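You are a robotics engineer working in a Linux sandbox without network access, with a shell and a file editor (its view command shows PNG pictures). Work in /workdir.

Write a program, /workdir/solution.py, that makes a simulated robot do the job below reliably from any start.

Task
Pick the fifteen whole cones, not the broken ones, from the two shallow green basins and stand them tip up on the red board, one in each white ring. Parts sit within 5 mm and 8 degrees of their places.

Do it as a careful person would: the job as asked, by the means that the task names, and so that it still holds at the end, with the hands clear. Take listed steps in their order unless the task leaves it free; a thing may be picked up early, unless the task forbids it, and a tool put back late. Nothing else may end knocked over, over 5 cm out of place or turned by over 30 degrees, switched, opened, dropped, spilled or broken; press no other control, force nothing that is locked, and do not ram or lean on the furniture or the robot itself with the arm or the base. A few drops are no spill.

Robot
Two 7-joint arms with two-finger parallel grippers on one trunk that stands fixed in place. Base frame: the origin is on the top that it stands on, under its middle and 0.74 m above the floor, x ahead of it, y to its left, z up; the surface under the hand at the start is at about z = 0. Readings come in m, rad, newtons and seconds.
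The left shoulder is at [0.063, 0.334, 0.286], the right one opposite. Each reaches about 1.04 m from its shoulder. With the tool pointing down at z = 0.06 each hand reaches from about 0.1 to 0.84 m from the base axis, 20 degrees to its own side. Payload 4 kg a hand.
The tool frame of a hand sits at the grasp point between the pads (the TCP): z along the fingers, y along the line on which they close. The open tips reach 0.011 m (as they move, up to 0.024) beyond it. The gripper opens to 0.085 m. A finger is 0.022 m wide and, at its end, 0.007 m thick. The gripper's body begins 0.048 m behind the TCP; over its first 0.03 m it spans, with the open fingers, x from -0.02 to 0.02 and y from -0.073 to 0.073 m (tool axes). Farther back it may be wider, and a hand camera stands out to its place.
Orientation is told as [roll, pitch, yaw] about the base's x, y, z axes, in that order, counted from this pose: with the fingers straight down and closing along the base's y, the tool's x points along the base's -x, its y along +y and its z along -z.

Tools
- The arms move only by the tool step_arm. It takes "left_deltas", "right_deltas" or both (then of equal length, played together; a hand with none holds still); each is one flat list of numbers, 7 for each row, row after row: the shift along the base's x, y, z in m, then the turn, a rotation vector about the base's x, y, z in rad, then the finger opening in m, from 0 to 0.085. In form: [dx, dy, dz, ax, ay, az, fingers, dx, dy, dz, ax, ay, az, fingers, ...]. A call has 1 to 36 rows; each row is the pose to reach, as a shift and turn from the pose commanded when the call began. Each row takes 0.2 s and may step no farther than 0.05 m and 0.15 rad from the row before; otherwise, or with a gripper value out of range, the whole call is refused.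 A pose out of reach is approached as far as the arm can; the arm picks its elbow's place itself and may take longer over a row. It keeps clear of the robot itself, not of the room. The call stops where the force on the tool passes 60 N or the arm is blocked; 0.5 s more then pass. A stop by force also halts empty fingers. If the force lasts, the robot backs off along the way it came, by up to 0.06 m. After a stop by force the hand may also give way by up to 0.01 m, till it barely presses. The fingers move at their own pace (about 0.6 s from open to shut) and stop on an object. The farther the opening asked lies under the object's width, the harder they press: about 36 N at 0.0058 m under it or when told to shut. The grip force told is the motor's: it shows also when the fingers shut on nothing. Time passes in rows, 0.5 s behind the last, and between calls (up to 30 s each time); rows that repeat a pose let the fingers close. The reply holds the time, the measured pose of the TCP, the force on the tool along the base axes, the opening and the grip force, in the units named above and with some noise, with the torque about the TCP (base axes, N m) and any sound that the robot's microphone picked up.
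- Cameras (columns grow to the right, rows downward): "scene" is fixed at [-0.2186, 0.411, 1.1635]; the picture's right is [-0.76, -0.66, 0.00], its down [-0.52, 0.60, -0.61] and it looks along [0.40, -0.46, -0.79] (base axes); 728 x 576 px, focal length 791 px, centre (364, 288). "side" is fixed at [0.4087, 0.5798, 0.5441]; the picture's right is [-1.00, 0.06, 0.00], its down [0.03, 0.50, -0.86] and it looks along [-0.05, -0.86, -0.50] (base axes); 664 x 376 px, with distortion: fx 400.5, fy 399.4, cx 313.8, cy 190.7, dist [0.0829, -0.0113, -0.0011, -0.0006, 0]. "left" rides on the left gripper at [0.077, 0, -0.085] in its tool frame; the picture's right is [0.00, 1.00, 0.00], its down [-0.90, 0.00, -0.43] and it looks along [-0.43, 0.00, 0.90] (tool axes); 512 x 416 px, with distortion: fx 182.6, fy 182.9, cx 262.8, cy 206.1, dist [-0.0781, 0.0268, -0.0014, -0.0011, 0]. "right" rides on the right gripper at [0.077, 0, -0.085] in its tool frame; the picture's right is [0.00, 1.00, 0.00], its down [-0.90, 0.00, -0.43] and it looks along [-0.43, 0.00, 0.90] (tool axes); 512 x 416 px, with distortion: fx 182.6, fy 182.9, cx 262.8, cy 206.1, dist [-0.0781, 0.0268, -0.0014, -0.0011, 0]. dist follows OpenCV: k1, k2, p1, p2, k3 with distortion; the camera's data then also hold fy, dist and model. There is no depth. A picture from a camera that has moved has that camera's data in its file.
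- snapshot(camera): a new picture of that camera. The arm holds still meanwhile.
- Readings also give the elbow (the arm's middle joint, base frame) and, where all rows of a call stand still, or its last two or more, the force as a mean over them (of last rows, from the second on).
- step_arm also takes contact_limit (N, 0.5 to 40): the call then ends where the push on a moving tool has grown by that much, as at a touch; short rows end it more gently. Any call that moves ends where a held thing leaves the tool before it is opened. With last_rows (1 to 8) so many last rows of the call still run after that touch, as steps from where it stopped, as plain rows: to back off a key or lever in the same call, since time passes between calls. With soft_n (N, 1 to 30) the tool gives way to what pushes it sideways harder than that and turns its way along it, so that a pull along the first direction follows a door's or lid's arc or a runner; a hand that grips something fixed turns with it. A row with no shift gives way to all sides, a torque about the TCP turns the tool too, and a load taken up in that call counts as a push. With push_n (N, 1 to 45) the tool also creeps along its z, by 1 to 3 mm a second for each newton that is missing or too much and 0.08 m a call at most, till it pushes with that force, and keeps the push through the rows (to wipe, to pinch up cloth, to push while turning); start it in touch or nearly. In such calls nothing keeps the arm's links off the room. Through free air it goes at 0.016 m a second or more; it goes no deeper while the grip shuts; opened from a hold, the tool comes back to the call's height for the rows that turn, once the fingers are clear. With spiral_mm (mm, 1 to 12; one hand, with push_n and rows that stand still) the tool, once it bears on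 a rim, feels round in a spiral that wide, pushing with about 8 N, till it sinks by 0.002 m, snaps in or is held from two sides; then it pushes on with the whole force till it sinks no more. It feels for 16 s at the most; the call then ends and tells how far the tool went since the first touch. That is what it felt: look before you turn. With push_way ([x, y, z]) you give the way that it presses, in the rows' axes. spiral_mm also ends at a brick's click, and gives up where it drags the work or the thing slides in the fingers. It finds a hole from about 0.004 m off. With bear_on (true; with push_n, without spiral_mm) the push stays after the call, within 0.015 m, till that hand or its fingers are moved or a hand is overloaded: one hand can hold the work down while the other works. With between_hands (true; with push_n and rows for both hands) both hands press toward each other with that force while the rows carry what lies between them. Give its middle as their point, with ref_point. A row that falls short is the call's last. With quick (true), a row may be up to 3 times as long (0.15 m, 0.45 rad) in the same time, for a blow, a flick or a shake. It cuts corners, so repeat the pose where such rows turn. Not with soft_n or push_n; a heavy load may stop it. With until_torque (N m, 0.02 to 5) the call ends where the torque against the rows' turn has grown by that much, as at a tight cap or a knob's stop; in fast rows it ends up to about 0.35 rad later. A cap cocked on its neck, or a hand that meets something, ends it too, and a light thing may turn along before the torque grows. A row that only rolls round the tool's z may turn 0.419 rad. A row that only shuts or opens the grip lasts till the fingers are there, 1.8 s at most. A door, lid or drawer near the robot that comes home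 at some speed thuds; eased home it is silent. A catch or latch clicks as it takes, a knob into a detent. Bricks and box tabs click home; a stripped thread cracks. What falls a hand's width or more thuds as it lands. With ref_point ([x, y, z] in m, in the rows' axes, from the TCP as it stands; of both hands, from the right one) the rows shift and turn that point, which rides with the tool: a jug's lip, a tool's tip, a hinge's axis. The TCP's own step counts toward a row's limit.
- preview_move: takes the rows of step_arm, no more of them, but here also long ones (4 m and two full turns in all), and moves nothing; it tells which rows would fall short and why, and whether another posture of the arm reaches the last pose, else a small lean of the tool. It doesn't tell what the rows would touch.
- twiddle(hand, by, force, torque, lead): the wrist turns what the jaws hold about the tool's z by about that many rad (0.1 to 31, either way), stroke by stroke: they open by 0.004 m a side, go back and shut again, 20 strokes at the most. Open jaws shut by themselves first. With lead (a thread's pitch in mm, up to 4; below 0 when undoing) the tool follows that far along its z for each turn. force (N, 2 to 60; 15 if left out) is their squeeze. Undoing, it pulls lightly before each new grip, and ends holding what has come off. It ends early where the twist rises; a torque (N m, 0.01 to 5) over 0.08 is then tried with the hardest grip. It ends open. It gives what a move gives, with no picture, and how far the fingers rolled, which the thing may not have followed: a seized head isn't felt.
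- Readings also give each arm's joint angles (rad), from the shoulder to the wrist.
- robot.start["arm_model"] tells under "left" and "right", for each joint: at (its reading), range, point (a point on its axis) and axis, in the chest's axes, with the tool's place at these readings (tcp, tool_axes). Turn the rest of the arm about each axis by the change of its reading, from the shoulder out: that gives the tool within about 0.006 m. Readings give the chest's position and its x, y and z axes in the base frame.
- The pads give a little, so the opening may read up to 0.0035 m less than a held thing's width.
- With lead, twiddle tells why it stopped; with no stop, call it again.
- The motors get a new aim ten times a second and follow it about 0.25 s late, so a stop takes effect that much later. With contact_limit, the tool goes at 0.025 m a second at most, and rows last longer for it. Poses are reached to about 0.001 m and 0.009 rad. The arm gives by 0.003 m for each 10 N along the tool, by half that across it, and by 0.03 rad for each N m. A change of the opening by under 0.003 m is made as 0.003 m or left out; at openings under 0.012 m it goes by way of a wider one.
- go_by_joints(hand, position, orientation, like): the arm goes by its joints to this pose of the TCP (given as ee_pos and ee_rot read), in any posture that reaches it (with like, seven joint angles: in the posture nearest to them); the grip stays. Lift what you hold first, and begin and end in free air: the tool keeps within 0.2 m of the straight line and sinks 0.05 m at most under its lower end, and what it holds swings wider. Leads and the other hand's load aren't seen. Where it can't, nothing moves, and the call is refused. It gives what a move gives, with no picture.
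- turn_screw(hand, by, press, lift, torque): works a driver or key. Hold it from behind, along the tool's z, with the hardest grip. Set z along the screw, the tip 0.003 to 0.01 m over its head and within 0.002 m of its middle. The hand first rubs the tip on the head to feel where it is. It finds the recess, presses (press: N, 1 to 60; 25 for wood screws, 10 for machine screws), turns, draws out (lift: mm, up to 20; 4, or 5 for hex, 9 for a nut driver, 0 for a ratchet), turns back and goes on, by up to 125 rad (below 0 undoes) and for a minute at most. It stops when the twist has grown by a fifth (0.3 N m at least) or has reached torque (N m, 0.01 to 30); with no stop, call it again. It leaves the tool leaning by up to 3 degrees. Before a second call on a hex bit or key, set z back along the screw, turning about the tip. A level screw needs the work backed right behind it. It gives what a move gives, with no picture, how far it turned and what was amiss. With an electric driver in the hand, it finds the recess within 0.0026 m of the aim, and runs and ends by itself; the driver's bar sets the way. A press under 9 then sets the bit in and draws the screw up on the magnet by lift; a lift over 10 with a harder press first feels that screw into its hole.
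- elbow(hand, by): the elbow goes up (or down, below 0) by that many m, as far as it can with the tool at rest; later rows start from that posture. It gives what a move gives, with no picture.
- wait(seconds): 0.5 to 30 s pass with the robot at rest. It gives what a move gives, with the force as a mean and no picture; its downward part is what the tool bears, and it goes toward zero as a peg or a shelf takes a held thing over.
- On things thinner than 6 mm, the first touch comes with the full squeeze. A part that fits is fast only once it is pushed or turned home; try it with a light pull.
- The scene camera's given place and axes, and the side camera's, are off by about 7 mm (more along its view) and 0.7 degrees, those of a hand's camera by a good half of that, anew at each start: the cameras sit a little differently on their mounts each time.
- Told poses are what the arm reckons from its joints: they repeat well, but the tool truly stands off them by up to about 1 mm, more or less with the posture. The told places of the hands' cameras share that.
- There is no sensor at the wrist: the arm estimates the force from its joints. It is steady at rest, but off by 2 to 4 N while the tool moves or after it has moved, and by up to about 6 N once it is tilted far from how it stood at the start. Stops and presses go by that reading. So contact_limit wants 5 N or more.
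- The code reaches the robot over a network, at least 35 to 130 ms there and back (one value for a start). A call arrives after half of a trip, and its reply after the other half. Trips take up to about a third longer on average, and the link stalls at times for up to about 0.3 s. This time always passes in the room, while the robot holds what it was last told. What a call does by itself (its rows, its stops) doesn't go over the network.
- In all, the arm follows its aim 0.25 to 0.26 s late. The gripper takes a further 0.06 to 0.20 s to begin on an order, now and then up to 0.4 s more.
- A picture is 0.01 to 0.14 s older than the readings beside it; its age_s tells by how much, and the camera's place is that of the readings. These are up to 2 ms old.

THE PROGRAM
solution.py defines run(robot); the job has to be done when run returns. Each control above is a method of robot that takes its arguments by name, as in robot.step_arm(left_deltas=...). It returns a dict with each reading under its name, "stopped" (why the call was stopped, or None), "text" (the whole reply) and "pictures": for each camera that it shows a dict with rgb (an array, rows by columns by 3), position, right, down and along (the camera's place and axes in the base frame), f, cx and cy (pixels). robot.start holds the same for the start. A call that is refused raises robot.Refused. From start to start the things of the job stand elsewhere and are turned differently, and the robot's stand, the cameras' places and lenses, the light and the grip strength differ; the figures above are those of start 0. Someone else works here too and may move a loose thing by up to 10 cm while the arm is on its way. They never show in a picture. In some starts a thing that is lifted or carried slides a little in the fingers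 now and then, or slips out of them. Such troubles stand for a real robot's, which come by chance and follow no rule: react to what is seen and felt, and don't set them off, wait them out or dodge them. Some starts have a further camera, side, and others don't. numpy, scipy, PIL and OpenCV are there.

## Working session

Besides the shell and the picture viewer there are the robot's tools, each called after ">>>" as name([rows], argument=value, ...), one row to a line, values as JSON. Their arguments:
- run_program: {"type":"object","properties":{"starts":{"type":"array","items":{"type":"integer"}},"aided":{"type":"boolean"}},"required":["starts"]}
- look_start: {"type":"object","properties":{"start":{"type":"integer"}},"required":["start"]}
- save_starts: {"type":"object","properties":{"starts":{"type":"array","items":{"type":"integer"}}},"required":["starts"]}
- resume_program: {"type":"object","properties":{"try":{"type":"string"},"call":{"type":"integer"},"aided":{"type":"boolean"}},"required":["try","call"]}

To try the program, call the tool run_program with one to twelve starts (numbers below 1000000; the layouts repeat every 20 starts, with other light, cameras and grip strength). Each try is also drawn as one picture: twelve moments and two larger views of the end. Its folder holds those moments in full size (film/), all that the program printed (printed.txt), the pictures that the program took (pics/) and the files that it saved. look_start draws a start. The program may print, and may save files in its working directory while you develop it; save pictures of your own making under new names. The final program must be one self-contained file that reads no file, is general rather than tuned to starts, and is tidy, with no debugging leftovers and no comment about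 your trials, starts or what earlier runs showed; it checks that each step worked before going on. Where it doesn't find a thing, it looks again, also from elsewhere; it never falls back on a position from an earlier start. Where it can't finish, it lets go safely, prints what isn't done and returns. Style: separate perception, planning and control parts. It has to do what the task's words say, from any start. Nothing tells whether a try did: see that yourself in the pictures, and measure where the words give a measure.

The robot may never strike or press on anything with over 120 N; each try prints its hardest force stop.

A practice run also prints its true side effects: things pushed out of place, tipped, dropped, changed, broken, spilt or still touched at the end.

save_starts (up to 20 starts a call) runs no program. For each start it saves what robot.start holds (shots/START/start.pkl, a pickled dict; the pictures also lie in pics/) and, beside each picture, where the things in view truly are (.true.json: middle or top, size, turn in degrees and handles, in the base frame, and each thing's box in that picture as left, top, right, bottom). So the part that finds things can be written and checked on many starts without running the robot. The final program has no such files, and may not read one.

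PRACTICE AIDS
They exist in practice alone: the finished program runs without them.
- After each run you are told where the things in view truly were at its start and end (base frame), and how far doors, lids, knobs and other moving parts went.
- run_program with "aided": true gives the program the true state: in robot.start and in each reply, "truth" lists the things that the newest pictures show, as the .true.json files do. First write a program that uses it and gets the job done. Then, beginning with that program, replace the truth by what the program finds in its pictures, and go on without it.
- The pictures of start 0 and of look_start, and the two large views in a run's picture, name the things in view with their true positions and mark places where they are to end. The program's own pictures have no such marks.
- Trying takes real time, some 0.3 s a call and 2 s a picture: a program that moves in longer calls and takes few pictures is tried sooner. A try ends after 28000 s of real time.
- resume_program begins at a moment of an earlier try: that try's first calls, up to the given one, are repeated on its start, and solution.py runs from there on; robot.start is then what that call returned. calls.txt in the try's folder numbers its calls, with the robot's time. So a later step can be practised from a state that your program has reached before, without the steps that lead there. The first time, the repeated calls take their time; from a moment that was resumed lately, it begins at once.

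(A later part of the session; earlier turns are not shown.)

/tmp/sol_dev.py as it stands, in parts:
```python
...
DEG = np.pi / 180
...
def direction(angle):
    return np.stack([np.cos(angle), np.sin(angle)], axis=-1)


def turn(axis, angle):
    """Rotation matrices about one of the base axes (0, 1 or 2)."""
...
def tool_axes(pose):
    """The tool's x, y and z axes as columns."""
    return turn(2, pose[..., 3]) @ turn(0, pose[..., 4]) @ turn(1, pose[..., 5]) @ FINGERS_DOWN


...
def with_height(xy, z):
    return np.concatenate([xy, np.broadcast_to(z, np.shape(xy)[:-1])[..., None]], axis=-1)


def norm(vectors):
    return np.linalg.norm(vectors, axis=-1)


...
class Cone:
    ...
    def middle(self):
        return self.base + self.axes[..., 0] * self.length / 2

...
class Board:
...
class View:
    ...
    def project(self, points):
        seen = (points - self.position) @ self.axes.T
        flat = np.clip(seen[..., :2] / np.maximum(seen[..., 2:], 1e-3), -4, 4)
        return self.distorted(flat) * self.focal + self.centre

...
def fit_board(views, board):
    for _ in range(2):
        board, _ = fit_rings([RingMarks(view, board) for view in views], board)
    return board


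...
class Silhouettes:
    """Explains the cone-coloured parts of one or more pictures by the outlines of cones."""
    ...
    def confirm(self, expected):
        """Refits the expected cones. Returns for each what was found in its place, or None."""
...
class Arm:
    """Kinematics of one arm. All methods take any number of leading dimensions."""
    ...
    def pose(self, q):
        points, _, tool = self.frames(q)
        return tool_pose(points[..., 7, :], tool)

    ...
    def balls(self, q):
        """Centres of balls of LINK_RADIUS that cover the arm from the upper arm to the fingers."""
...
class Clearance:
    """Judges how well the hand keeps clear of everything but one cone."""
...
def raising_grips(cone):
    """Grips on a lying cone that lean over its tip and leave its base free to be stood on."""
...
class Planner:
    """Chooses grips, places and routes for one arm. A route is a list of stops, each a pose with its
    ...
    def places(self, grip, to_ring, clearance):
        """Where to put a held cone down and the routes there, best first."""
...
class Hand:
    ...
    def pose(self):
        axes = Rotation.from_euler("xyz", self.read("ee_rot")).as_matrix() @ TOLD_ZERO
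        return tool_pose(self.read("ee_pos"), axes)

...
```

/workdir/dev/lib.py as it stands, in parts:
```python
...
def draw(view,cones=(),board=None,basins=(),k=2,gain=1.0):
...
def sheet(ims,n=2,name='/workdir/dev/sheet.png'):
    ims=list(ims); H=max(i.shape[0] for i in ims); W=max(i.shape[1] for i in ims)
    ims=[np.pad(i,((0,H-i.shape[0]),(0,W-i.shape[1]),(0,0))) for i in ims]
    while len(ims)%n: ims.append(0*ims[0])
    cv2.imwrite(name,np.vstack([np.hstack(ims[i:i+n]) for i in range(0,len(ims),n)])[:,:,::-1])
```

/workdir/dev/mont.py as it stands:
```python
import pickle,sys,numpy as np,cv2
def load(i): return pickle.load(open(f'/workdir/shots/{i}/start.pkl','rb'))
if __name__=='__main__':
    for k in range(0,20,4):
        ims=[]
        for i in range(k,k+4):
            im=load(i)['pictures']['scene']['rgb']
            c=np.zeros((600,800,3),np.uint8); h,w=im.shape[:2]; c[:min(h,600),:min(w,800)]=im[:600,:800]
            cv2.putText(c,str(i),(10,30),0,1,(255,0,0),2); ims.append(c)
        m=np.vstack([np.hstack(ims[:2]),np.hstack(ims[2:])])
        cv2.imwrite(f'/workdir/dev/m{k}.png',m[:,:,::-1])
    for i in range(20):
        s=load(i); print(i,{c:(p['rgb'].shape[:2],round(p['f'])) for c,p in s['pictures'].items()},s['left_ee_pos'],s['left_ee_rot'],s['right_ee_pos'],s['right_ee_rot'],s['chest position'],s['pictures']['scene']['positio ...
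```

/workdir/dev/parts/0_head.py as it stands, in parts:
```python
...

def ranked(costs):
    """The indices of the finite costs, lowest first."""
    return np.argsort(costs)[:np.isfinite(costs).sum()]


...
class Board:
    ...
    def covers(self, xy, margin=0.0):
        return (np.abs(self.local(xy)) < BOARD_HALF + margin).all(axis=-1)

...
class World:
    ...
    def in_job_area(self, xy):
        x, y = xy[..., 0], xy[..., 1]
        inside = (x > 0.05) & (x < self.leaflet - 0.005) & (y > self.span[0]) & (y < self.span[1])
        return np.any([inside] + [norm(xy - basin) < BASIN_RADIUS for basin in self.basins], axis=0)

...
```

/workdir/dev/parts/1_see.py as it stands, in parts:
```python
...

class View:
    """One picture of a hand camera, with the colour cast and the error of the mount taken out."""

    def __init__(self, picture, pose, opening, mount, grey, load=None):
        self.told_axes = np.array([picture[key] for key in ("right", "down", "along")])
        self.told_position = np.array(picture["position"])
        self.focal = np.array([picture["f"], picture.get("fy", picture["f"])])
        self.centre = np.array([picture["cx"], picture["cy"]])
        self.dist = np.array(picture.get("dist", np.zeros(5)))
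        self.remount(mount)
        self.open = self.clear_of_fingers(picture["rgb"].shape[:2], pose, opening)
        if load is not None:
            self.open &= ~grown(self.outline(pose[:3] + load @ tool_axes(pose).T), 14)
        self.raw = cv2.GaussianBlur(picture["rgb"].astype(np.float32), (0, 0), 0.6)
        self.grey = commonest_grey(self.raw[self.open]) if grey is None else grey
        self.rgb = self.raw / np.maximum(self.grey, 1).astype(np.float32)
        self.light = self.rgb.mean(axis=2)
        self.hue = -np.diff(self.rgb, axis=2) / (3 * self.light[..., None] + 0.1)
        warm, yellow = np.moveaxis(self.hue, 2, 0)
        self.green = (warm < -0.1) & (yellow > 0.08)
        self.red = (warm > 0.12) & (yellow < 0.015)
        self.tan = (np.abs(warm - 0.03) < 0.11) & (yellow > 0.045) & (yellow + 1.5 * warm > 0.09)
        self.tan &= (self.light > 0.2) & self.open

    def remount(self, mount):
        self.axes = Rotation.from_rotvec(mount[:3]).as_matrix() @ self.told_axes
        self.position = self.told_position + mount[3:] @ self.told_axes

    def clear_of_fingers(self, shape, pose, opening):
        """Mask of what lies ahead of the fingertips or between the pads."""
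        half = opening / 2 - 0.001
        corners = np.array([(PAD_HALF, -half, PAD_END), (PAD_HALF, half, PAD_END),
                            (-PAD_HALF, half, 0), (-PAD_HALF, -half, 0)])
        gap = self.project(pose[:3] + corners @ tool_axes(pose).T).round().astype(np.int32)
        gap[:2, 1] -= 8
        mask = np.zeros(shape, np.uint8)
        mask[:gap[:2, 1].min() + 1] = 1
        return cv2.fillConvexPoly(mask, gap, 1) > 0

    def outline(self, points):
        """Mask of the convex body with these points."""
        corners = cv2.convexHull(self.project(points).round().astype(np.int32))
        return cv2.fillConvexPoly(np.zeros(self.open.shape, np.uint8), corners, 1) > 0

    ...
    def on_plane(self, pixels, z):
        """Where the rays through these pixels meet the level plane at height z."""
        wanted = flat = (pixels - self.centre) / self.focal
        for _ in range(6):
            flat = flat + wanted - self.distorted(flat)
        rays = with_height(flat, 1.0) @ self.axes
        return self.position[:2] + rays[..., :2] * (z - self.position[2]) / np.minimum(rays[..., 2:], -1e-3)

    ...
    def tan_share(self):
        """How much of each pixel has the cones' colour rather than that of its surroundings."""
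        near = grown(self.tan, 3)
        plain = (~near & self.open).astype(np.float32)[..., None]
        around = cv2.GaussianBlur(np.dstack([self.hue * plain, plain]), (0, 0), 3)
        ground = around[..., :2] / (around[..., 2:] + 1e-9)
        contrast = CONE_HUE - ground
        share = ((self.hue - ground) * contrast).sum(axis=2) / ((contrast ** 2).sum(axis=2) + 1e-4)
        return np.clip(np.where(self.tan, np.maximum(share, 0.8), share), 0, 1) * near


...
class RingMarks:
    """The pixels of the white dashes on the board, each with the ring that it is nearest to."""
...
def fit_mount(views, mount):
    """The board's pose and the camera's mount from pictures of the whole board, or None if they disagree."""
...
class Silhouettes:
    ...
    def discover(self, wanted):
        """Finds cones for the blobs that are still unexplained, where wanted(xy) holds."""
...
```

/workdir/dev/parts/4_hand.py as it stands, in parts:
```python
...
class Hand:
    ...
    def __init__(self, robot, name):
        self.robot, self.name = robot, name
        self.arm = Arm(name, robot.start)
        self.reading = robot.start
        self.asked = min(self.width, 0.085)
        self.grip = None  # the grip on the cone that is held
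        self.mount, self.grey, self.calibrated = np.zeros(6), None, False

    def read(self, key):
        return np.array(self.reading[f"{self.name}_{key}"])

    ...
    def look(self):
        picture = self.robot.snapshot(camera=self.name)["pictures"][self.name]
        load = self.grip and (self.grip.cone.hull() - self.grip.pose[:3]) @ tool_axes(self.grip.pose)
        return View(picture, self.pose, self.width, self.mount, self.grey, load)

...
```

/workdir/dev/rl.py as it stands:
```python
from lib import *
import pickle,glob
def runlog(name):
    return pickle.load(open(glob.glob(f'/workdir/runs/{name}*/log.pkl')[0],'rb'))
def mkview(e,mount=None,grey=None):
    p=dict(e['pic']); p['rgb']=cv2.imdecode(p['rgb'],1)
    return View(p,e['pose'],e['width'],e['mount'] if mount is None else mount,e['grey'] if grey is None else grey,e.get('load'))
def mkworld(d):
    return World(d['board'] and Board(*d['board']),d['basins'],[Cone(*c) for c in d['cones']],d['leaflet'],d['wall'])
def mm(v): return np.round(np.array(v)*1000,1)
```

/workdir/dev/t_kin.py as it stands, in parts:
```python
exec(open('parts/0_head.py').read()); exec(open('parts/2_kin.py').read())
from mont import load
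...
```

```bash
cd /workdir/dev && cat > t1.py <<'EOF'
from rl import *
from mont import load
np.set_printoptions(precision=2,suppress=True,linewidth=200)
L=runlog('011_start0'); s=load(0); A=Arm('right',s); B=Arm('left',s)
e=[e for e in L if e['kind']=='look' and e['n']<372][-1]; W=mkworld(e['world'])
r=[e for e in L if e['n']==373 and 'reply' in e][0]['reply']; q=np.array(r['right_joint angles'])
c=min(W.cones,key=lambda c:norm(c.middle[:2]-(.4018,-.4188))); W.cones.remove(c); g=next(raising_grips(c))
P=Planner(A,q,W,B.balls(np.array(r['left_joint angles']))); print(q,A.pose(q))
for t,route in islice(P.places(g,False,Clearance(W)),6):
    for p,qq in route: print(p,qq)
    print()
ims=[]
for n in (142,144,743,745):
    e=[e for e in L if e['kind']=='look' and e['n']>=n][0]; v=mkview(e); W=mkworld([w for w in L if w['kind']=='world' and w['n']>n][0]['world'])
    u=v.project(with_height(W.board.centre,.02)).astype(int)*4
    ims.append(draw(v,W.cones,None,k=4,gain=1.5)[max(u[1]-380,0):u[1]+380,u[0]-290:u[0]+290])
sheet(ims,4)
EOF
python3 t1.py
```

```text
[-0.46  0.84  0.    1.5  -0.23  1.47 -0.24] [ 0.41 -0.42  0.11 -0.81  0.    0.7 ]
[ 0.46 -0.38  0.11  1.57 -0.   -1.03] [-0.92  0.99 -0.42  1.63 -0.49  1.25  2.46]

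[ 0.46 -0.36  0.11  1.57 -0.   -1.03] [-0.9   0.97 -0.43  1.68 -0.52  1.21  2.47]

[ 0.46 -0.4   0.11  1.57 -0.   -1.03] [-0.95  1.   -0.42  1.58 -0.47  1.3   2.45]

[ 0.46 -0.34  0.11  1.57 -0.   -1.03] [-0.87  0.96 -0.43  1.72 -0.55  1.17  2.47]

[ 0.46 -0.42  0.11  1.57 -0.   -1.03] [-0.96  1.02 -0.41  1.53 -0.44  1.35  2.45]

[ 0.46 -0.32  0.11  1.57 -0.   -1.03] [-0.85  0.95 -0.44  1.76 -0.58  1.13  2.48]
```

View /workdir/dev/sheet.png

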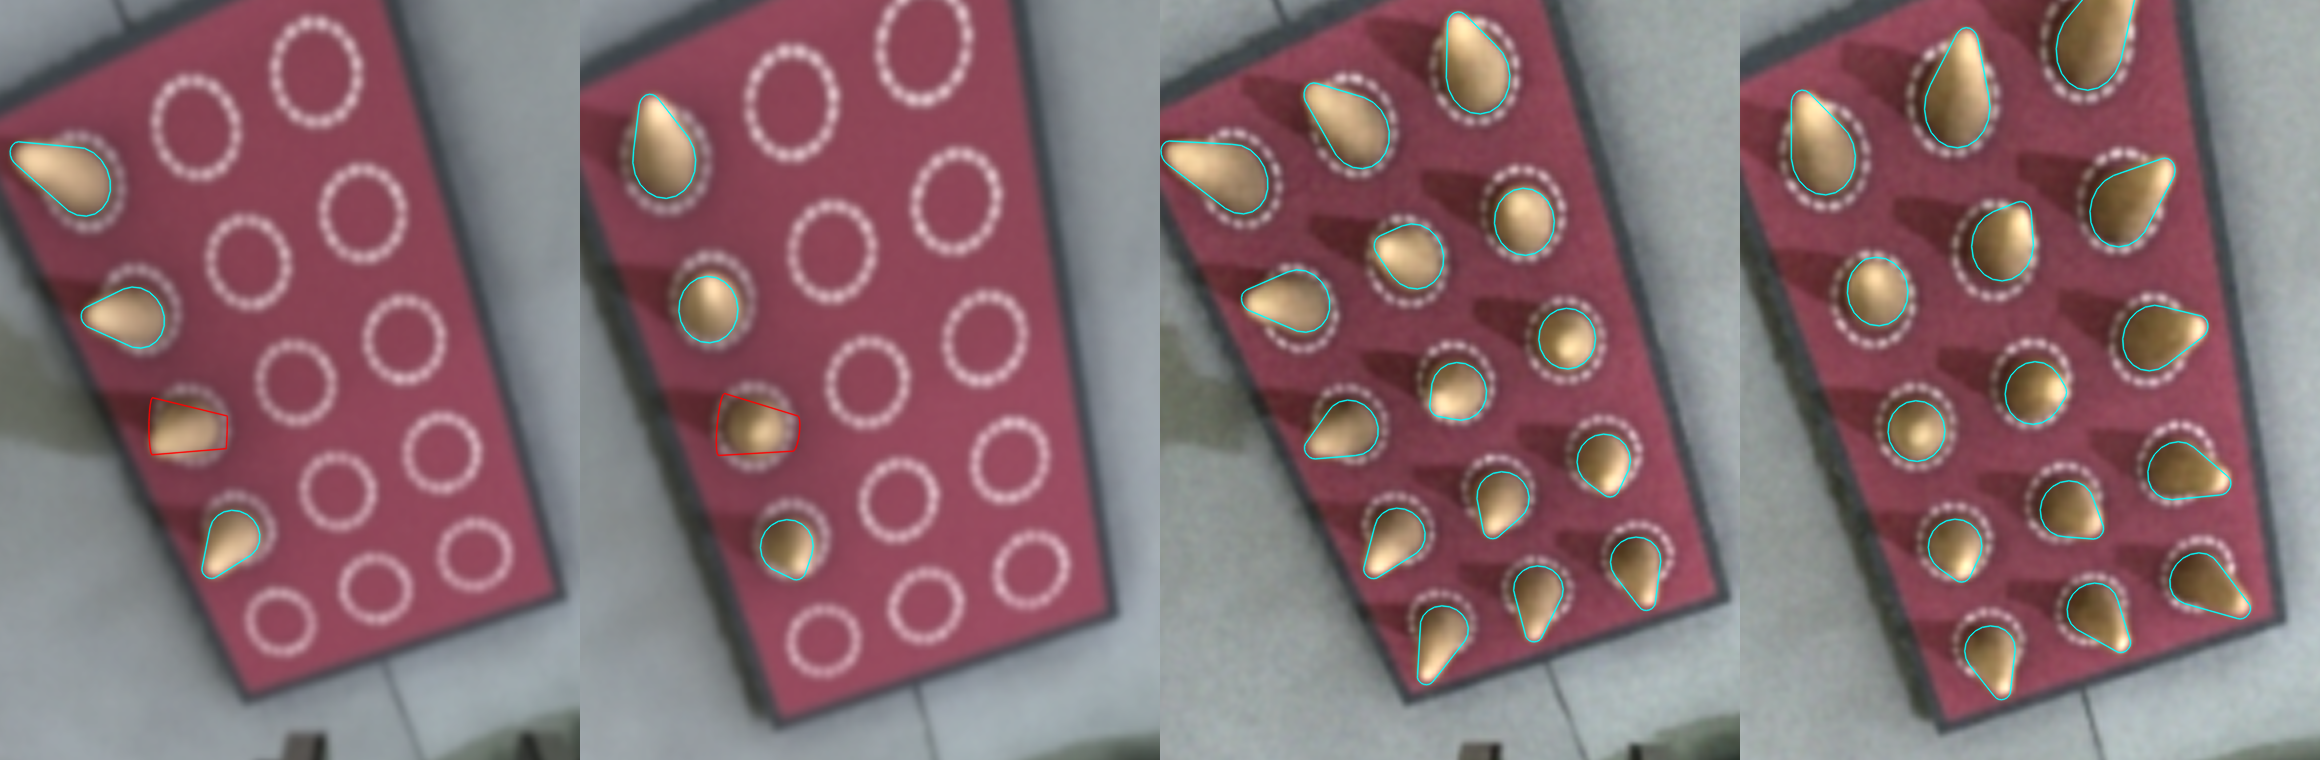

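```bash
cd /workdir/dev && cat > t1.py <<'EOF'
from rl import *
from mont import load
np.set_printoptions(precision=2,suppress=True,linewidth=200)
L=runlog('011_start0'); s=load(0); A=Arm('right',s)
tr=np.linspace([-0.46,0.84,0,1.5,-0.23,1.47,-0.24],[-0.92,0.99,-0.42,1.63,-0.49,1.25,2.46],11); p=A.pose(tr); print(mm(p[:,:3]).T,(p[:,3:]/DEG).round().T)
# every accepted go_by_joints: dip and duration
prev=None; R=[]
for e in L:
    if 'reply' not in e: continue
    if e['kind']=='go_by_joints' and prev and e['kw']['hand']=='right':
        q0=np.array(prev['reply']['right_joint angles']); q1=np.array(e['reply']['right_joint angles']); p=A.pose(np.linspace(q0,q1,20))
        R.append((e['n'],min(p[0,2],p[-1,2])-p[:,2].min(),p[:,2].max()-max(p[0,2],p[-1,2]),norm(p[:,:3]-np.linspace(p[0,:3],p[-1,:3],20)).max(),np.abs(q1-e['kw']['like']).max(),np.abs(q1-q0).max(),e['reply']['t']-prev['reply']['t']))
    prev=e
R=np.array(R); print(len(R),R.max(0)); print(R[np.argsort(-R[:,1])[:5]]*[1,1000,1000,1000,1,1,1]); print(R[np.argsort(-R[:,4])[:5]])
# placements
ls=[e for e in L if e['kind']=='look']
rings=Board(np.array([.345,-.26]),np.pi/2).rings
for e in ls:
    if e['by'][-2:]==['put','recheck'] and e['hand']=='right' and abs(e['pose'][0]-.345)<.06 and abs(e['pose'][1]+.26)<.1:
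        W=mkworld(e['world']); c=W.cones[-1]
        if not c.standing: continue
        v=mkview(e); b=fit_board([v],W.board); W.board=b; f=Silhouettes([v],W).confirm([k for k in W.cones if norm(k.spot-c.spot)<.11])[c]
        t=min((t for t in e['truth'] if 'cone' in t['name']),key=lambda t:norm(t['centre']-c.middle)); tm=t['centre'][:2]-rings[norm(rings-c.spot).argmin()]
        T=turn(2,e['pose'][3])[:2,:2]; em=f.spot-b.rings[norm(b.rings-c.spot).argmin()]
        print(e['n'],round(e['pose'][3]/DEG),'true',mm(tm),'est',mm(em),'in tool: true',mm(tm@T),'est-true',mm((em-tm)@T),'board',mm(b.centre-(.345,-.26)),'tcp-ring',mm((e['pose'][:2]-c.spot)@T))
EOF
python3 t1.py
```

```text
[[ 408.1  410.5  413.6  417.3  421.6  426.5  432.   438.   444.5  451.3  458.5]
 [-422.8 -416.3 -410.  -403.9 -398.3 -393.1 -388.5 -384.6 -381.6 -379.4 -378.3]
 [ 111.2  105.6  101.3   98.3   96.5   95.9   96.5   98.4  101.5  105.7  111. ]] [[-46. -37. -26. -14.   3.  25.  47.  64.  76.  84.  90.]
 [  1.  13.  25.  36.  44.  48.  46.  38.  27.  14.   0.]
 [ 40.  40.  36.  28.  15.  -4. -23. -39. -49. -55. -59.]]
182 [667.     0.03   0.     0.16   0.13   3.13  10.8 ]
[[ 38.    26.31   0.    57.36   0.02   1.07   4.  ]
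 [332.    21.39   0.    66.09   0.02   1.31   5.  ]
 [223.    20.95   0.    68.2    0.02   1.32   5.2 ]
 [600.    20.56   0.    56.01   0.04   1.48   5.6 ]
 [465.    20.03   0.    23.13   0.01   0.75   3.2 ]]
[[374.     0.     0.     0.04   0.13   1.52   6.  ]
 [378.     0.     0.     0.05   0.1    1.1    4.  ]
 [448.     0.     0.     0.02   0.09   0.74   2.7 ]
 [620.     0.     0.     0.04   0.09   1.02   8.6 ]
 [644.     0.     0.     0.01   0.09   0.81   3.5 ]]
49 90 true [1. 3.] est [1.3 3.5] in tool: true [ 3. -1.] est-true [ 0.5 -0.3] board [0.2 1.8] tcp-ring [0.5 0.1]
61 75 true [0. 0.] est [ 0.3 -0.2] in tool: true [ 0. -0.] est-true [-0.1 -0.3] board [0.3 1.6] tcp-ring [-0.1 -0.2]
86 165 true [1. 2.] est [2.2 1.9] in tool: true [-0.4 -2.2] est-true [-1.2 -0.2] board [0.4 1.9] tcp-ring [-0.9  0.4]
110 -150 true [0. 0.] est [0.4 1. ] in tool: true [-0.  0.] est-true [-0.9 -0.6] board [0.4 1.9] tcp-ring [-0.2  0.5]
136 165 true [2. 1.] est [2.6 0.8] in tool: true [-1.7 -1.5] est-true [-0.7 -0. ] board [0.6 1.7] tcp-ring [-0.3  0.1]
198 105 true [0. 2.] est [0.4 1.3] in tool: true [ 1.9 -0.5] est-true [-0.8 -0.2] board [0.3 1.3] tcp-ring [-0.6  0.2]
211 75 true [0. 1.] est [ 0.2 -0.4] in tool: true [1.  0.3] est-true [-1.3 -0.5] board [0.3 1.5] tcp-ring [-0.1 -0.1]
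247 -180 true [-1.  2.] est [-1.1  2.3] in tool: true [ 1. -2.] est-true [ 0.1 -0.3] board [0.5 2.1] tcp-ring [-0.3  0.2]
283 90 true [0. 2.] est [0. 2.] in tool: true [ 2. -0.] est-true [-0. -0.] board [0.4 1.7] tcp-ring [-0.1  0.2]
320 150 true [1. 2.] est [1.  2.3] in tool: true [ 0.1 -2.2] est-true [ 0.2 -0.2] board [0.6 1.8] tcp-ring [-0.5 -0.5]
356 -150 true [0. 1.] est [0.3 2. ] in tool: true [-0.5 -0.9] est-true [-0.7 -0.7] board [0.6 1.9] tcp-ring [-0.1 -0.1]
404 -135 true [-2.  0.] est [-1.5  0.4] in tool: true [ 1.4 -1.4] est-true [-0.6  0.1] board [0.3 1.8] tcp-ring [ 0.2 -0.1]
417 -90 true [ 0. -1.] est [ 0.3 -0. ] in tool: true [ 1. -0.] est-true [-1.   0.3] board [0.3 1.8] tcp-ring [ 0.9 -0.3]
453 60 true [1. 2.] est [0.5 1.7] in tool: true [2.2 0.1] est-true [-0.5  0.3] board [0.3 1.7] tcp-ring [-0.   0.3]
489 165 true [0. 3.] est [1.1 2.7] in tool: true [ 0.8 -2.9] est-true [-1.2  0. ] board [0.7 1.6] tcp-ring [ 0.3 -0.7]
502 165 true [2. 2.] est [3.  1.5] in tool: true [-1.4 -2.4] est-true [-1.1  0.3] board [0.4 1.9] tcp-ring [-0.5 -0. ]
515 150 true [0. 2.] est [0.  1.5] in tool: true [ 1.  -1.7] est-true [-0.3  0.5] board [0.5 1.9] tcp-ring [-0.5 -0.4]
552 90 true [1. 2.] est [1. 2.] in tool: true [ 2. -1.] est-true [0. 0.] board [0.5 1.7] tcp-ring [ 0.5 -0.4]
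588 -105 true [1. 1.] est [1.5 1.8] in tool: true [-1.2  0.7] est-true [-0.9  0.2] board [0.7 1.9] tcp-ring [0.1 1.1]
631 90 true [0. 0.] est [-0.1 -1.8] in tool: true [0. 0.] est-true [-1.8  0.1] board [0.5 2. ] tcp-ring [-0.2  0.5]
643 120 true [1. 1.] est [1.6 0.4] in tool: true [ 0.4 -1.4] est-true [-0.8 -0.2] board [0.3 1.9] tcp-ring [ 0.2 -0.7]
```

```bash
cd /workdir/dev && cat > t1.py <<'EOF'
from rl import *
from mont import load
np.set_printoptions(precision=2,suppress=True,linewidth=200)
L=runlog('011_start0'); s=load(0); A=Arm('right',s)
ls=[e for e in L if e['kind']=='look' and e['hand']=='right']
for e in ls[::9]:
    p=e['pic']; T=tool_axes(e['pose']); print(e['n'],(e['pose'][3:]/DEG).round(),mm((p['position']-e['pose'][:3])@T),(np.array(p['along'])@T*1000).round(1),(np.array(p['right'])@T*1000).round(1),'base diff',mm(p['position']-e['pose'][:3]-T@[.077,0,-.085]))
print()
for e in [e for e in L if 'reply' in e][5::60]:
    r=e['reply']; print(e['n'],mm(A.pose(np.array(r['right_joint angles']))[:3]-r['right_ee_pos']),mm(r['right_ee_pos']),r['chest position'])
EOF
python3 t1.py
```

```text
5 [-17.  -0.   0.] [ 77.   -1.6 -84.1] [-432.3   -1.   901.8] [  -0.5 1000.1    0.9] base diff [ 0.5  1.5 -0.9]
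23 [-150.   -0.   -0.] [ 75.7   1.2 -84.1] [-428.6    1.2  903.5] [   0.6 1000.    -1.1] base diff [ 0.6  1.7 -0.9]
61 [75.  0. -0.] [ 78.6   0.4 -84.2] [-429.1   -1.3  903.3] [   1.1 1000.     2. ] base diff [ 0.8  1.4 -0.8]
114 [ 3.  0. 40.] [ 77.6  -1.8 -84.7] [-432.6    1.1  901.6] [   1.8 1000.    -0.4] base diff [ 0.2  1.8 -0.6]
150 [30.  0. -0.] [ 78.2  -0.7 -83.9] [-432.    -2.5  901.9] [   0.3 1000.     2.9] base diff [ 0.7  1.3 -1.1]
198 [105.  -0.  -0.] [ 78.5   0.6 -84.4] [-429.    -2.   903.3] [   1.4 1000.     2.8] base diff [ 0.2  1.6 -0.6]
247 [-180.   -0.   -0.] [ 76.5   1.5 -84. ] [-429.3    0.1  903.2] [   1.4 1000.     0.6] base diff [ 0.5  1.5 -1. ]
298 [153.   0.  35.] [ 77.5   1.9 -84.4] [-428.9    0.4  903.4] [   0.2 1000.    -0.4] base diff [ 0.9  1.7 -0.8]
356 [-150.    0.   -0.] [ 75.6   0.7 -84.1] [-428.6    2.9  903.5] [   2.1 1000.    -2.1] base diff [ 0.8  1.3 -0.9]
385 [30.  0. -0.] [ 78.1  -1.3 -84.3] [-431.4   -1.8  902.2] [ -0.1 999.9   1.9] base diff [ 0.3  1.7 -0.7]
431 [47. -0. 40.] [ 78.1  -0.6 -85.2] [-431.2   -0.   902.3] [   1.8 1000.     0.9] base diff [ 0.3  1.1 -0.5]
489 [165.  -0.   0.] [ 76.6   1.6 -83.8] [-427.6   -0.4  904. ] [   0.1 1000.     0.5] base diff [ 0.9  1.4 -1.1]
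530 [47. -0. 40.] [ 78.3  -0.8 -85. ] [-431.4    0.2  902.2] [   1.9 1000.     0.7] base diff [ 0.1  1.3 -0.9]
588 [-105.    0.    0.] [ 75.1  -0.4 -84.1] [-430.3    2.6  902.8] [  1.4 999.9  -2.2] base diff [ 0.9  1.7 -0.9]
619 [120.   0.  -0.] [ 78.2   1.1 -84.5] [-429.    -0.2  903.4] [   0.  1000.     0.2] base diff [ 0.4  1.6 -0.6]
649 [30. -0. -0.] [ 78.3  -1.  -83.8] [-432.1   -1.8  901.8] [   2.  1000.     2.8] base diff [ 0.7  1.5 -1.2]

8 [-0.  -0.1  0.4] [ 331.7 -330.8  175.1] [-0.0002, -0.0003, 0.286]
90 [-0.7 -0.1  0.1] [307.9  80.7  31.7] [-0.0002, -0.0003, 0.286]
167 [-0.7 -0.3 -0.2] [ 411.  -103.    25.6] [-0.0002, -0.0003, 0.286]
239 [-0.2  0.2  0.2] [ 441.1 -456.4   31.6] [-0.0002, -0.0003, 0.286]
311 [0.5 0.3 0.3] [ 460.8 -298.2   31.2] [-0.0002, -0.0003, 0.286]
388 [-0.6 -0.   0.3] [ 465.8 -317.    22.6] [-0.0002, -0.0003, 0.286]
461 [-0.4 -0.1  0.3] [ 455.8 -465.1   26.2] [-0.0002, -0.0003, 0.286]
535 [ 0.2 -0.4  0.1] [ 465.9 -179.9  110.2] [-0.0002, -0.0003, 0.286]
607 [-0.8  0.7 -0.1] [453.5 -36.7 110. ] [-0.0002, -0.0003, 0.286]
695 [0.7 0.1 0.1] [ 243.3 -514.3  400.1] [-0.0002, -0.0003, 0.286]
```

```bash
cd /workdir/dev && python3 - <<'EOF'
def sub(f,a,b):
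    s=open(f).read(); assert s.count(a)==1,(f,a,s.count(a)); open(f,'w').write(s.replace(a,b))
f='parts/1_see.py'
sub(f,'''class View:
    """One picture of a hand camera, with the colour cast and the error of the mount taken out."""
''','''def told_mount(picture, pose):
    """The camera's turn (a rotation vector) and place in the tool's frame, as the picture tells them."""
    tool = tool_axes(pose)
    axes = np.array([picture[key] for key in ("right", "down", "along")]) @ tool
    return np.r_[Rotation.from_matrix(axes).as_rotvec(), (picture["position"] - pose[:3]) @ tool]


class View:
    """One picture of a hand camera, placed by the tool's pose and with the colour cast taken out."""
''')
sub(f,'''        self.told_axes = np.array([picture[key] for key in ("right", "down", "along")])
        self.told_position = np.array(picture["position"])
''','''        self.tcp, self.tool = pose[:3], tool_axes(pose)
''')
sub(f,'''self.clear_of_fingers(picture["rgb"].shape[:2], pose, opening)''','''self.clear_of_fingers(picture["rgb"].shape[:2], opening)''')
sub(f,'self.outline(pose[:3] + load @ tool_axes(pose).T)','self.outline(self.tcp + load @ self.tool.T)')
sub(f,'''as_matrix() @ self.told_axes
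        self.position = self.told_position + mount[3:] @ self.told_axes
''','''as_matrix() @ self.tool.T
        self.position = self.tcp + self.tool @ mount[3:]
''')
sub(f,'clear_of_fingers(self, shape, pose, opening)','clear_of_fingers(self, shape, opening)')
sub(f,'self.project(pose[:3] + corners @ tool_axes(pose).T)','self.project(self.tcp + corners @ self.tool.T)')
f='parts/4_hand.py'
sub(f,'self.mount, self.grey, self.calibrated = np.zeros(6), None, False','self.mount, self.grey, self.calibrated = None, None, False')
sub(f,'''        picture = self.robot.snapshot(camera=self.name)["pictures"][self.name]
''','''        self.reading = self.robot.snapshot(camera=self.name)
        picture = self.reading["pictures"][self.name]
        if self.mount is None:
            self.mount = told_mount(picture, self.pose)
''')
EOF
cat >> rl.py <<'EOF'
def remount(L):
    """recalibrate old logs with the new View"""
    ls=[e for e in L if e['kind']=='look']
    for h in ('right','left'):
        cal=[e for e in ls if e['hand']==h and 'calibrate' in e['by']][:5]
        if not cal: continue
        m0=told_mount(cal[0]['pic'],cal[0]['pose']); g=[e for e in ls if e['hand']==h][-1]['grey']
        b,m=fit_mount([mkview(e,m0,g) for e in cal],m0)
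        for e in ls:
            if e['hand']==h: e['mount']=m
        if h=='right': board=b
    return board
EOF
cat > t1.py <<'EOF'
from rl import *
for r in [f'008_start{r}' for r in range(20,28)]+['010_start28','011_start0']:
    L=runlog(r); W=mkworld([e for e in L if e['kind']=='world'][0]['world']); b=remount(L)
    ls=[e for e in L if e['kind']=='look' and e['n']<45 and 'views_of' in e['by']]
    T=list({tuple(t['centre']):t for e in ls for t in e['truth']}.values())
    tb=[t for e in L if e['kind']=='look' for t in e['truth'] if t['name']=='ring board'][0]
    T=[t for t in T if t['name']=='whole cone']; out=[]
    for es in (ls[-4:-2],ls[-2:]):
        vs=[mkview(e) for e in es]; cs=[c for c in W.cones if norm(c.spot-vs[0].on_plane(vs[0].centre,0))<.22]
        f=Silhouettes(vs,W).confirm(cs); E=[]
        for c in f.values():
            if c and c.whole:
                t=min(T,key=lambda t:norm(t['centre']-c.middle))
                if norm(t['centre']-c.middle)<.02: d=(c.middle-t['centre'])[:2]; E.append(np.r_[d,d@direction(c.yaw)])
        E=np.array(E); out+=[len(E),mm(E.mean(0)),mm(E.std(0))]
    print(r,'board',mm(b.centre-tb['centre'][:2]),mm(ls[-1]['mount'][3:]),*out)
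EOF
python3 t1.py
```

```text
008_start20 board [-0.1  0.1] [ 76.7  -5.7 -85.9] 7 [-0.6  0.6  0.7] [0.7 0.7 0.9] 5 [-0.2  0.3  1. ] [0.7 0.8 0.3]
008_start21 board [0.3 0.4] [ 75.2  -0.6 -84.9] 1 [0.8 2.  2.2] [0. 0. 0.] 6 [-0.2  0.1  0.7] [0.6 0.6 0.5]
008_start22 board [0.2 0.1] [ 75.2  -0.7 -87.3] 0 nan nan 6 [-0.8  0.4  1.1] [0.5 1.2 1. ]
008_start23 board [-0.5  0.7] [ 75.3   2.3 -83.7] 7 [-0.1  0.8  0.5] [0.4 0.7 0.9] 5 [-1.4  0.6  0.9] [0.4 0.4 1. ]
008_start24 board [-0.2  0.1] [ 74.8  -2.7 -87.2] 7 [-0.9  0.4  0.8] [0.4 1.1 1.1] 5 [-0.2 -0.4  0.7] [0.5 0.8 0.4]
008_start25 board [-0.2 -0. ] [ 79.   -1.5 -87.7] 7 [-0.2  0.1  0.7] [0.2 0.9 0.6] 5 [-0.4  0.5  0.6] [0.1 0.6 0.5]
008_start26 board [ 0.6 -0.3] [ 78.   -1.3 -88.7] 6 [-0.1  0.9  0.8] [0.4 0.7 0.7] 7 [-0.  -0.2  0.9] [0.6 0.7 0.3]
008_start27 board [-0.   0.2] [ 79.4   2.3 -88.6] 7 [-1.1  0.3  0.5] [0.6 0.7 1.1] 7 [-0.4  0.2  0.4] [0.3 0.5 0.5]
010_start28 board [-0.1  0. ] [ 76.3   2.8 -76.1] 8 [-0.8  0.6  1. ] [0.4 0.8 0.7] 7 [-0.2  0.8  0.6] [0.4 0.9 0.9]
011_start0 board [ 0.2 -0.1] [ 71.1  -6.6 -85.2] 7 [-0.5  0.6  0.8] [0.8 0.7 0.9] 5 [-0.2  0.5  0.9] [0.6 0.8 0.5]/workdir/dev/t1.py:15: RuntimeWarning: Mean of empty slice.
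  E=np.array(E); out+=[len(E),mm(E.mean(0)),mm(E.std(0))]
numpy/_core/_methods.py:144: RuntimeWarning: invalid value encountered in scalar divide
  ret = ret.dtype.type(ret / rcount)
numpy/_core/_methods.py:222: RuntimeWarning: Degrees of freedom <= 0 for slice
  ret = _var(a, axis=axis, dtype=dtype, out=out, ddof=ddof,
numpy/_core/_methods.py:180: RuntimeWarning: invalid value encountered in divide
  arrmean = um.true_divide(arrmean, div, out=arrmean,
numpy/_core/_methods.py:214: RuntimeWarning: invalid value encountered in scalar divide
  ret = ret.dtype.type(ret / rcount)
```

```bash
cd /workdir/dev && python3 - <<'EOF'
def sub(f,a,b):
    s=open(f).read(); assert s.count(a)==1,(f,a,s.count(a)); open(f,'w').write(s.replace(a,b))
f='parts/1_see.py'
sub(f,'''        share = ((self.hue - ground) * contrast).sum(axis=2) / ((contrast ** 2).sum(axis=2) + 1e-4)
''','''        paling = ground / np.sqrt(dot(ground, ground) + 0.05 ** 2)[..., None]  # as white marks and gloss do
        telling = contrast - paling * dot(contrast, paling)[..., None]
        share = dot(self.hue - ground, telling) / (dot(contrast, telling) + 1e-4)
''')
sub('parts/0_head.py','def ranked(','''def dot(a, b):
    return (a * b).sum(axis=-1)


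def ranked(''')
EOF
cat > t1.py <<'EOF'
from rl import *
L=runlog('011_start0'); remount(L); ls=[e for e in L if e['kind']=='look']
rings=Board(np.array([.345,-.26]),np.pi/2).rings
for w in [e for e in L if e['kind']=='world'][1:]:
    es=[e for e in ls if e['n']<=w['n'] and 'views_of' in e['by']][-6:]
    es=[e for e in es if abs(e['pose'][1]+.26)<.1][:2]
    W=mkworld(w['world']); vs=[mkview(e) for e in es]; W.board=fit_board(vs,W.board); S=Silhouettes(vs,W); cs=S.discover(lambda xy:W.board.covers(xy,.03))
    T=[t for e in es for t in e['truth'] if 'cone' in t['name']]
    E=np.array([(c.middle-min(T,key=lambda t:norm(t['centre']-c.middle))['centre'])[:2] for c in cs if c.standing])
    print(w['n'],mm(W.board.centre),[len(RingMarks(v,W.board).pixels) for v in vs],len(cs),len(E),mm(E.mean(0)),mm(E.std(0)),mm(norm(E).max()))
ims=[]
for n in (140,694):
    e=[e for e in ls if e['n']<=n+1 and 'recheck' in e['by']][-1]; v=mkview(e); W=mkworld(e['world']); spot=e['pose'][:2]; print(e['n'],e['by'],(e['pose'][3:]/DEG).round())
    S=Silhouettes([v],W); S.confirm([c for c in W.cones if norm(c.middle[:2]-spot)<.11]); new=S.discover(lambda xy: W.in_job_area(xy)&(norm(xy-spot)<.05)); print(new)
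    ims.append(draw(v,S.cones,None,k=2,gain=1.5))
sheet(ims,2)
EOF
python3 t1.py
```

```text
152 [ 345.3 -260. ] [2164, 2374] 4 4 [ 1.2 -0.3] [0.3 0.5] 1.9
385 [ 345.  -259.9] [1297, 1171] 9 9 [ 0.6 -0.2] [0.4 0.4] 1.3
619 [ 345.2 -260. ] [388, 448] 14 14 [ 0.8 -0.4] [0.4 0.6] 1.9
655 [ 345.  -259.9] [359, 363] 14 14 [ 0.7 -0.4] [0.4 0.6] 1.6
706 [ 345.9 -260.2] [395, 579] 14 14 [ 1.5 -0.3] [0.5 0.6] 2.6
753 [ 345.8 -260.1] [178, 361] 15 15 [ 1.4 -0.3] [0.5 0.6] 2.2
140 ['move_all', 'move_one', 'pick', 'recheck'] [-99.   0.  35.]
[]
694 ['move_all', 'move_one', 'pick', 'recheck'] [-120.   -0.   -0.]
[]
```

View /workdir/dev/sheet.png

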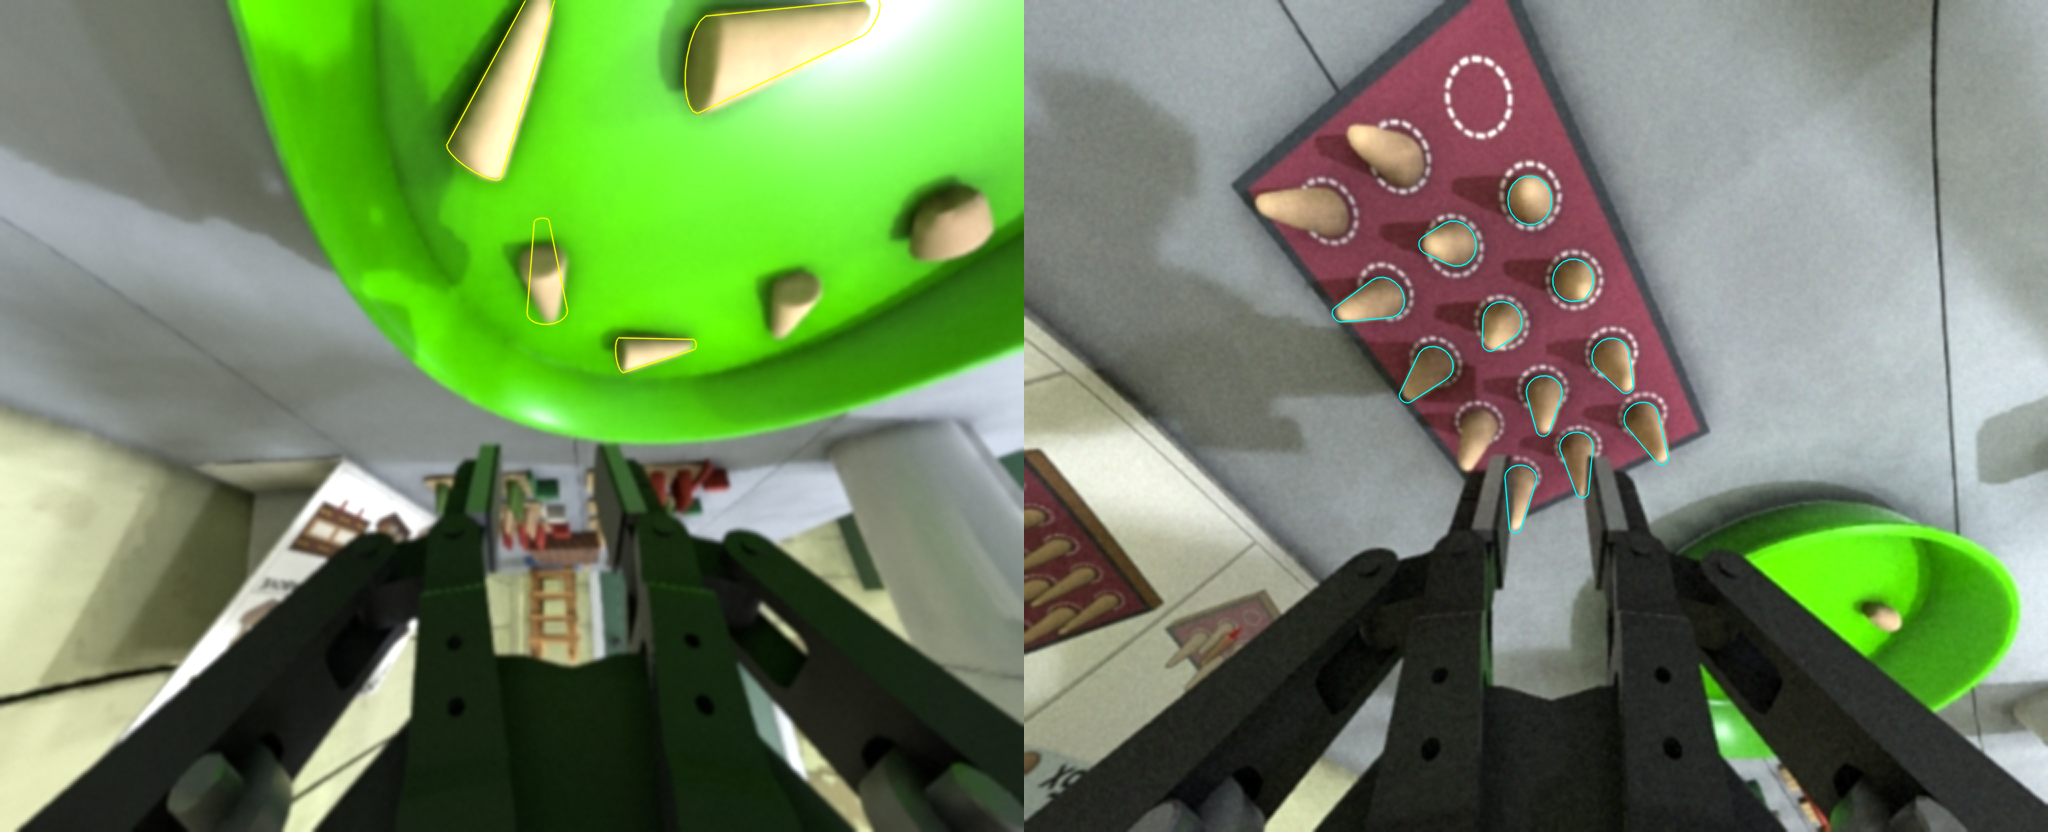

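```bash
cd /workdir/dev && cat > t1.py <<'EOF'
from rl import *
L=runlog('011_start0'); remount(L); ls=[e for e in L if e['kind']=='look']
W=mkworld([e for e in L if e['kind']=='world'][0]['world']); ims=[]; ims2=[]
def crop(v,cones,p,S,i):
    u=(v.project(p)*6).astype(int); sl=np.s_[max(u[1]-250,0):u[1]+250,max(u[0]-250,0):u[0]+250]
    ims.append(draw(v,cones,None,k=6,gain=1.3)[sl]); t=np.dstack([S.tan[i]*255,v.tan*120,~S.usable[i]*160]).astype(np.uint8)
    ims2.append(cv2.resize(t,None,fx=6,fy=6,interpolation=0)[sl])
es=[e for e in ls if e['n'] in(21,23)]; vs=[mkview(e) for e in es]; S=Silhouettes(vs,W)
cs=S.discover(lambda xy:norm(xy-min(W.basins,key=lambda b:b[1]))<.14); print([(mm(c.middle[:2]).tolist(),round(c.yaw/DEG)) for c in cs]); print([(mm(c.middle[:2]).tolist(),round(c.yaw/DEG)) for c in W.cones if c.spot[1]<-.4])
for i,v in enumerate(vs): crop(v,cs,np.array([.263,-.503,.01]),S,i)
e=[e for e in ls if e['n']<=695 and 'recheck' in e['by']][-1]; v=mkview(e); W=mkworld(e['world']); S=Silhouettes([v],W); S.confirm(W.cones[:]); crop(v,S.cones,np.array([.385,-.22,.02]),S,0)
sheet(ims+ims2,3)
EOF
python3 t1.py
```

```text
[([192.7, -584.1], 3), ([220.8, -642.9], 256), ([207.6, -530.1], 156), ([268.9, -660.3], 254), ([267.4, -581.9], 280), ([262.1, -501.7], 108), ([322.9, -641.5], 277), ([348.0, -581.5], -14), ([316.8, -517.2], 268)]
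[([192.3, -582.5], 3), ([220.3, -641.5], 257), ([206.9, -528.4], 156), ([266.7, -580.3], 281), ([268.5, -658.8], 255), ([322.5, -639.7], 278), ([261.6, -499.6], 108), ([347.5, -579.6], 346), ([316.4, -515.4], 268)]
```

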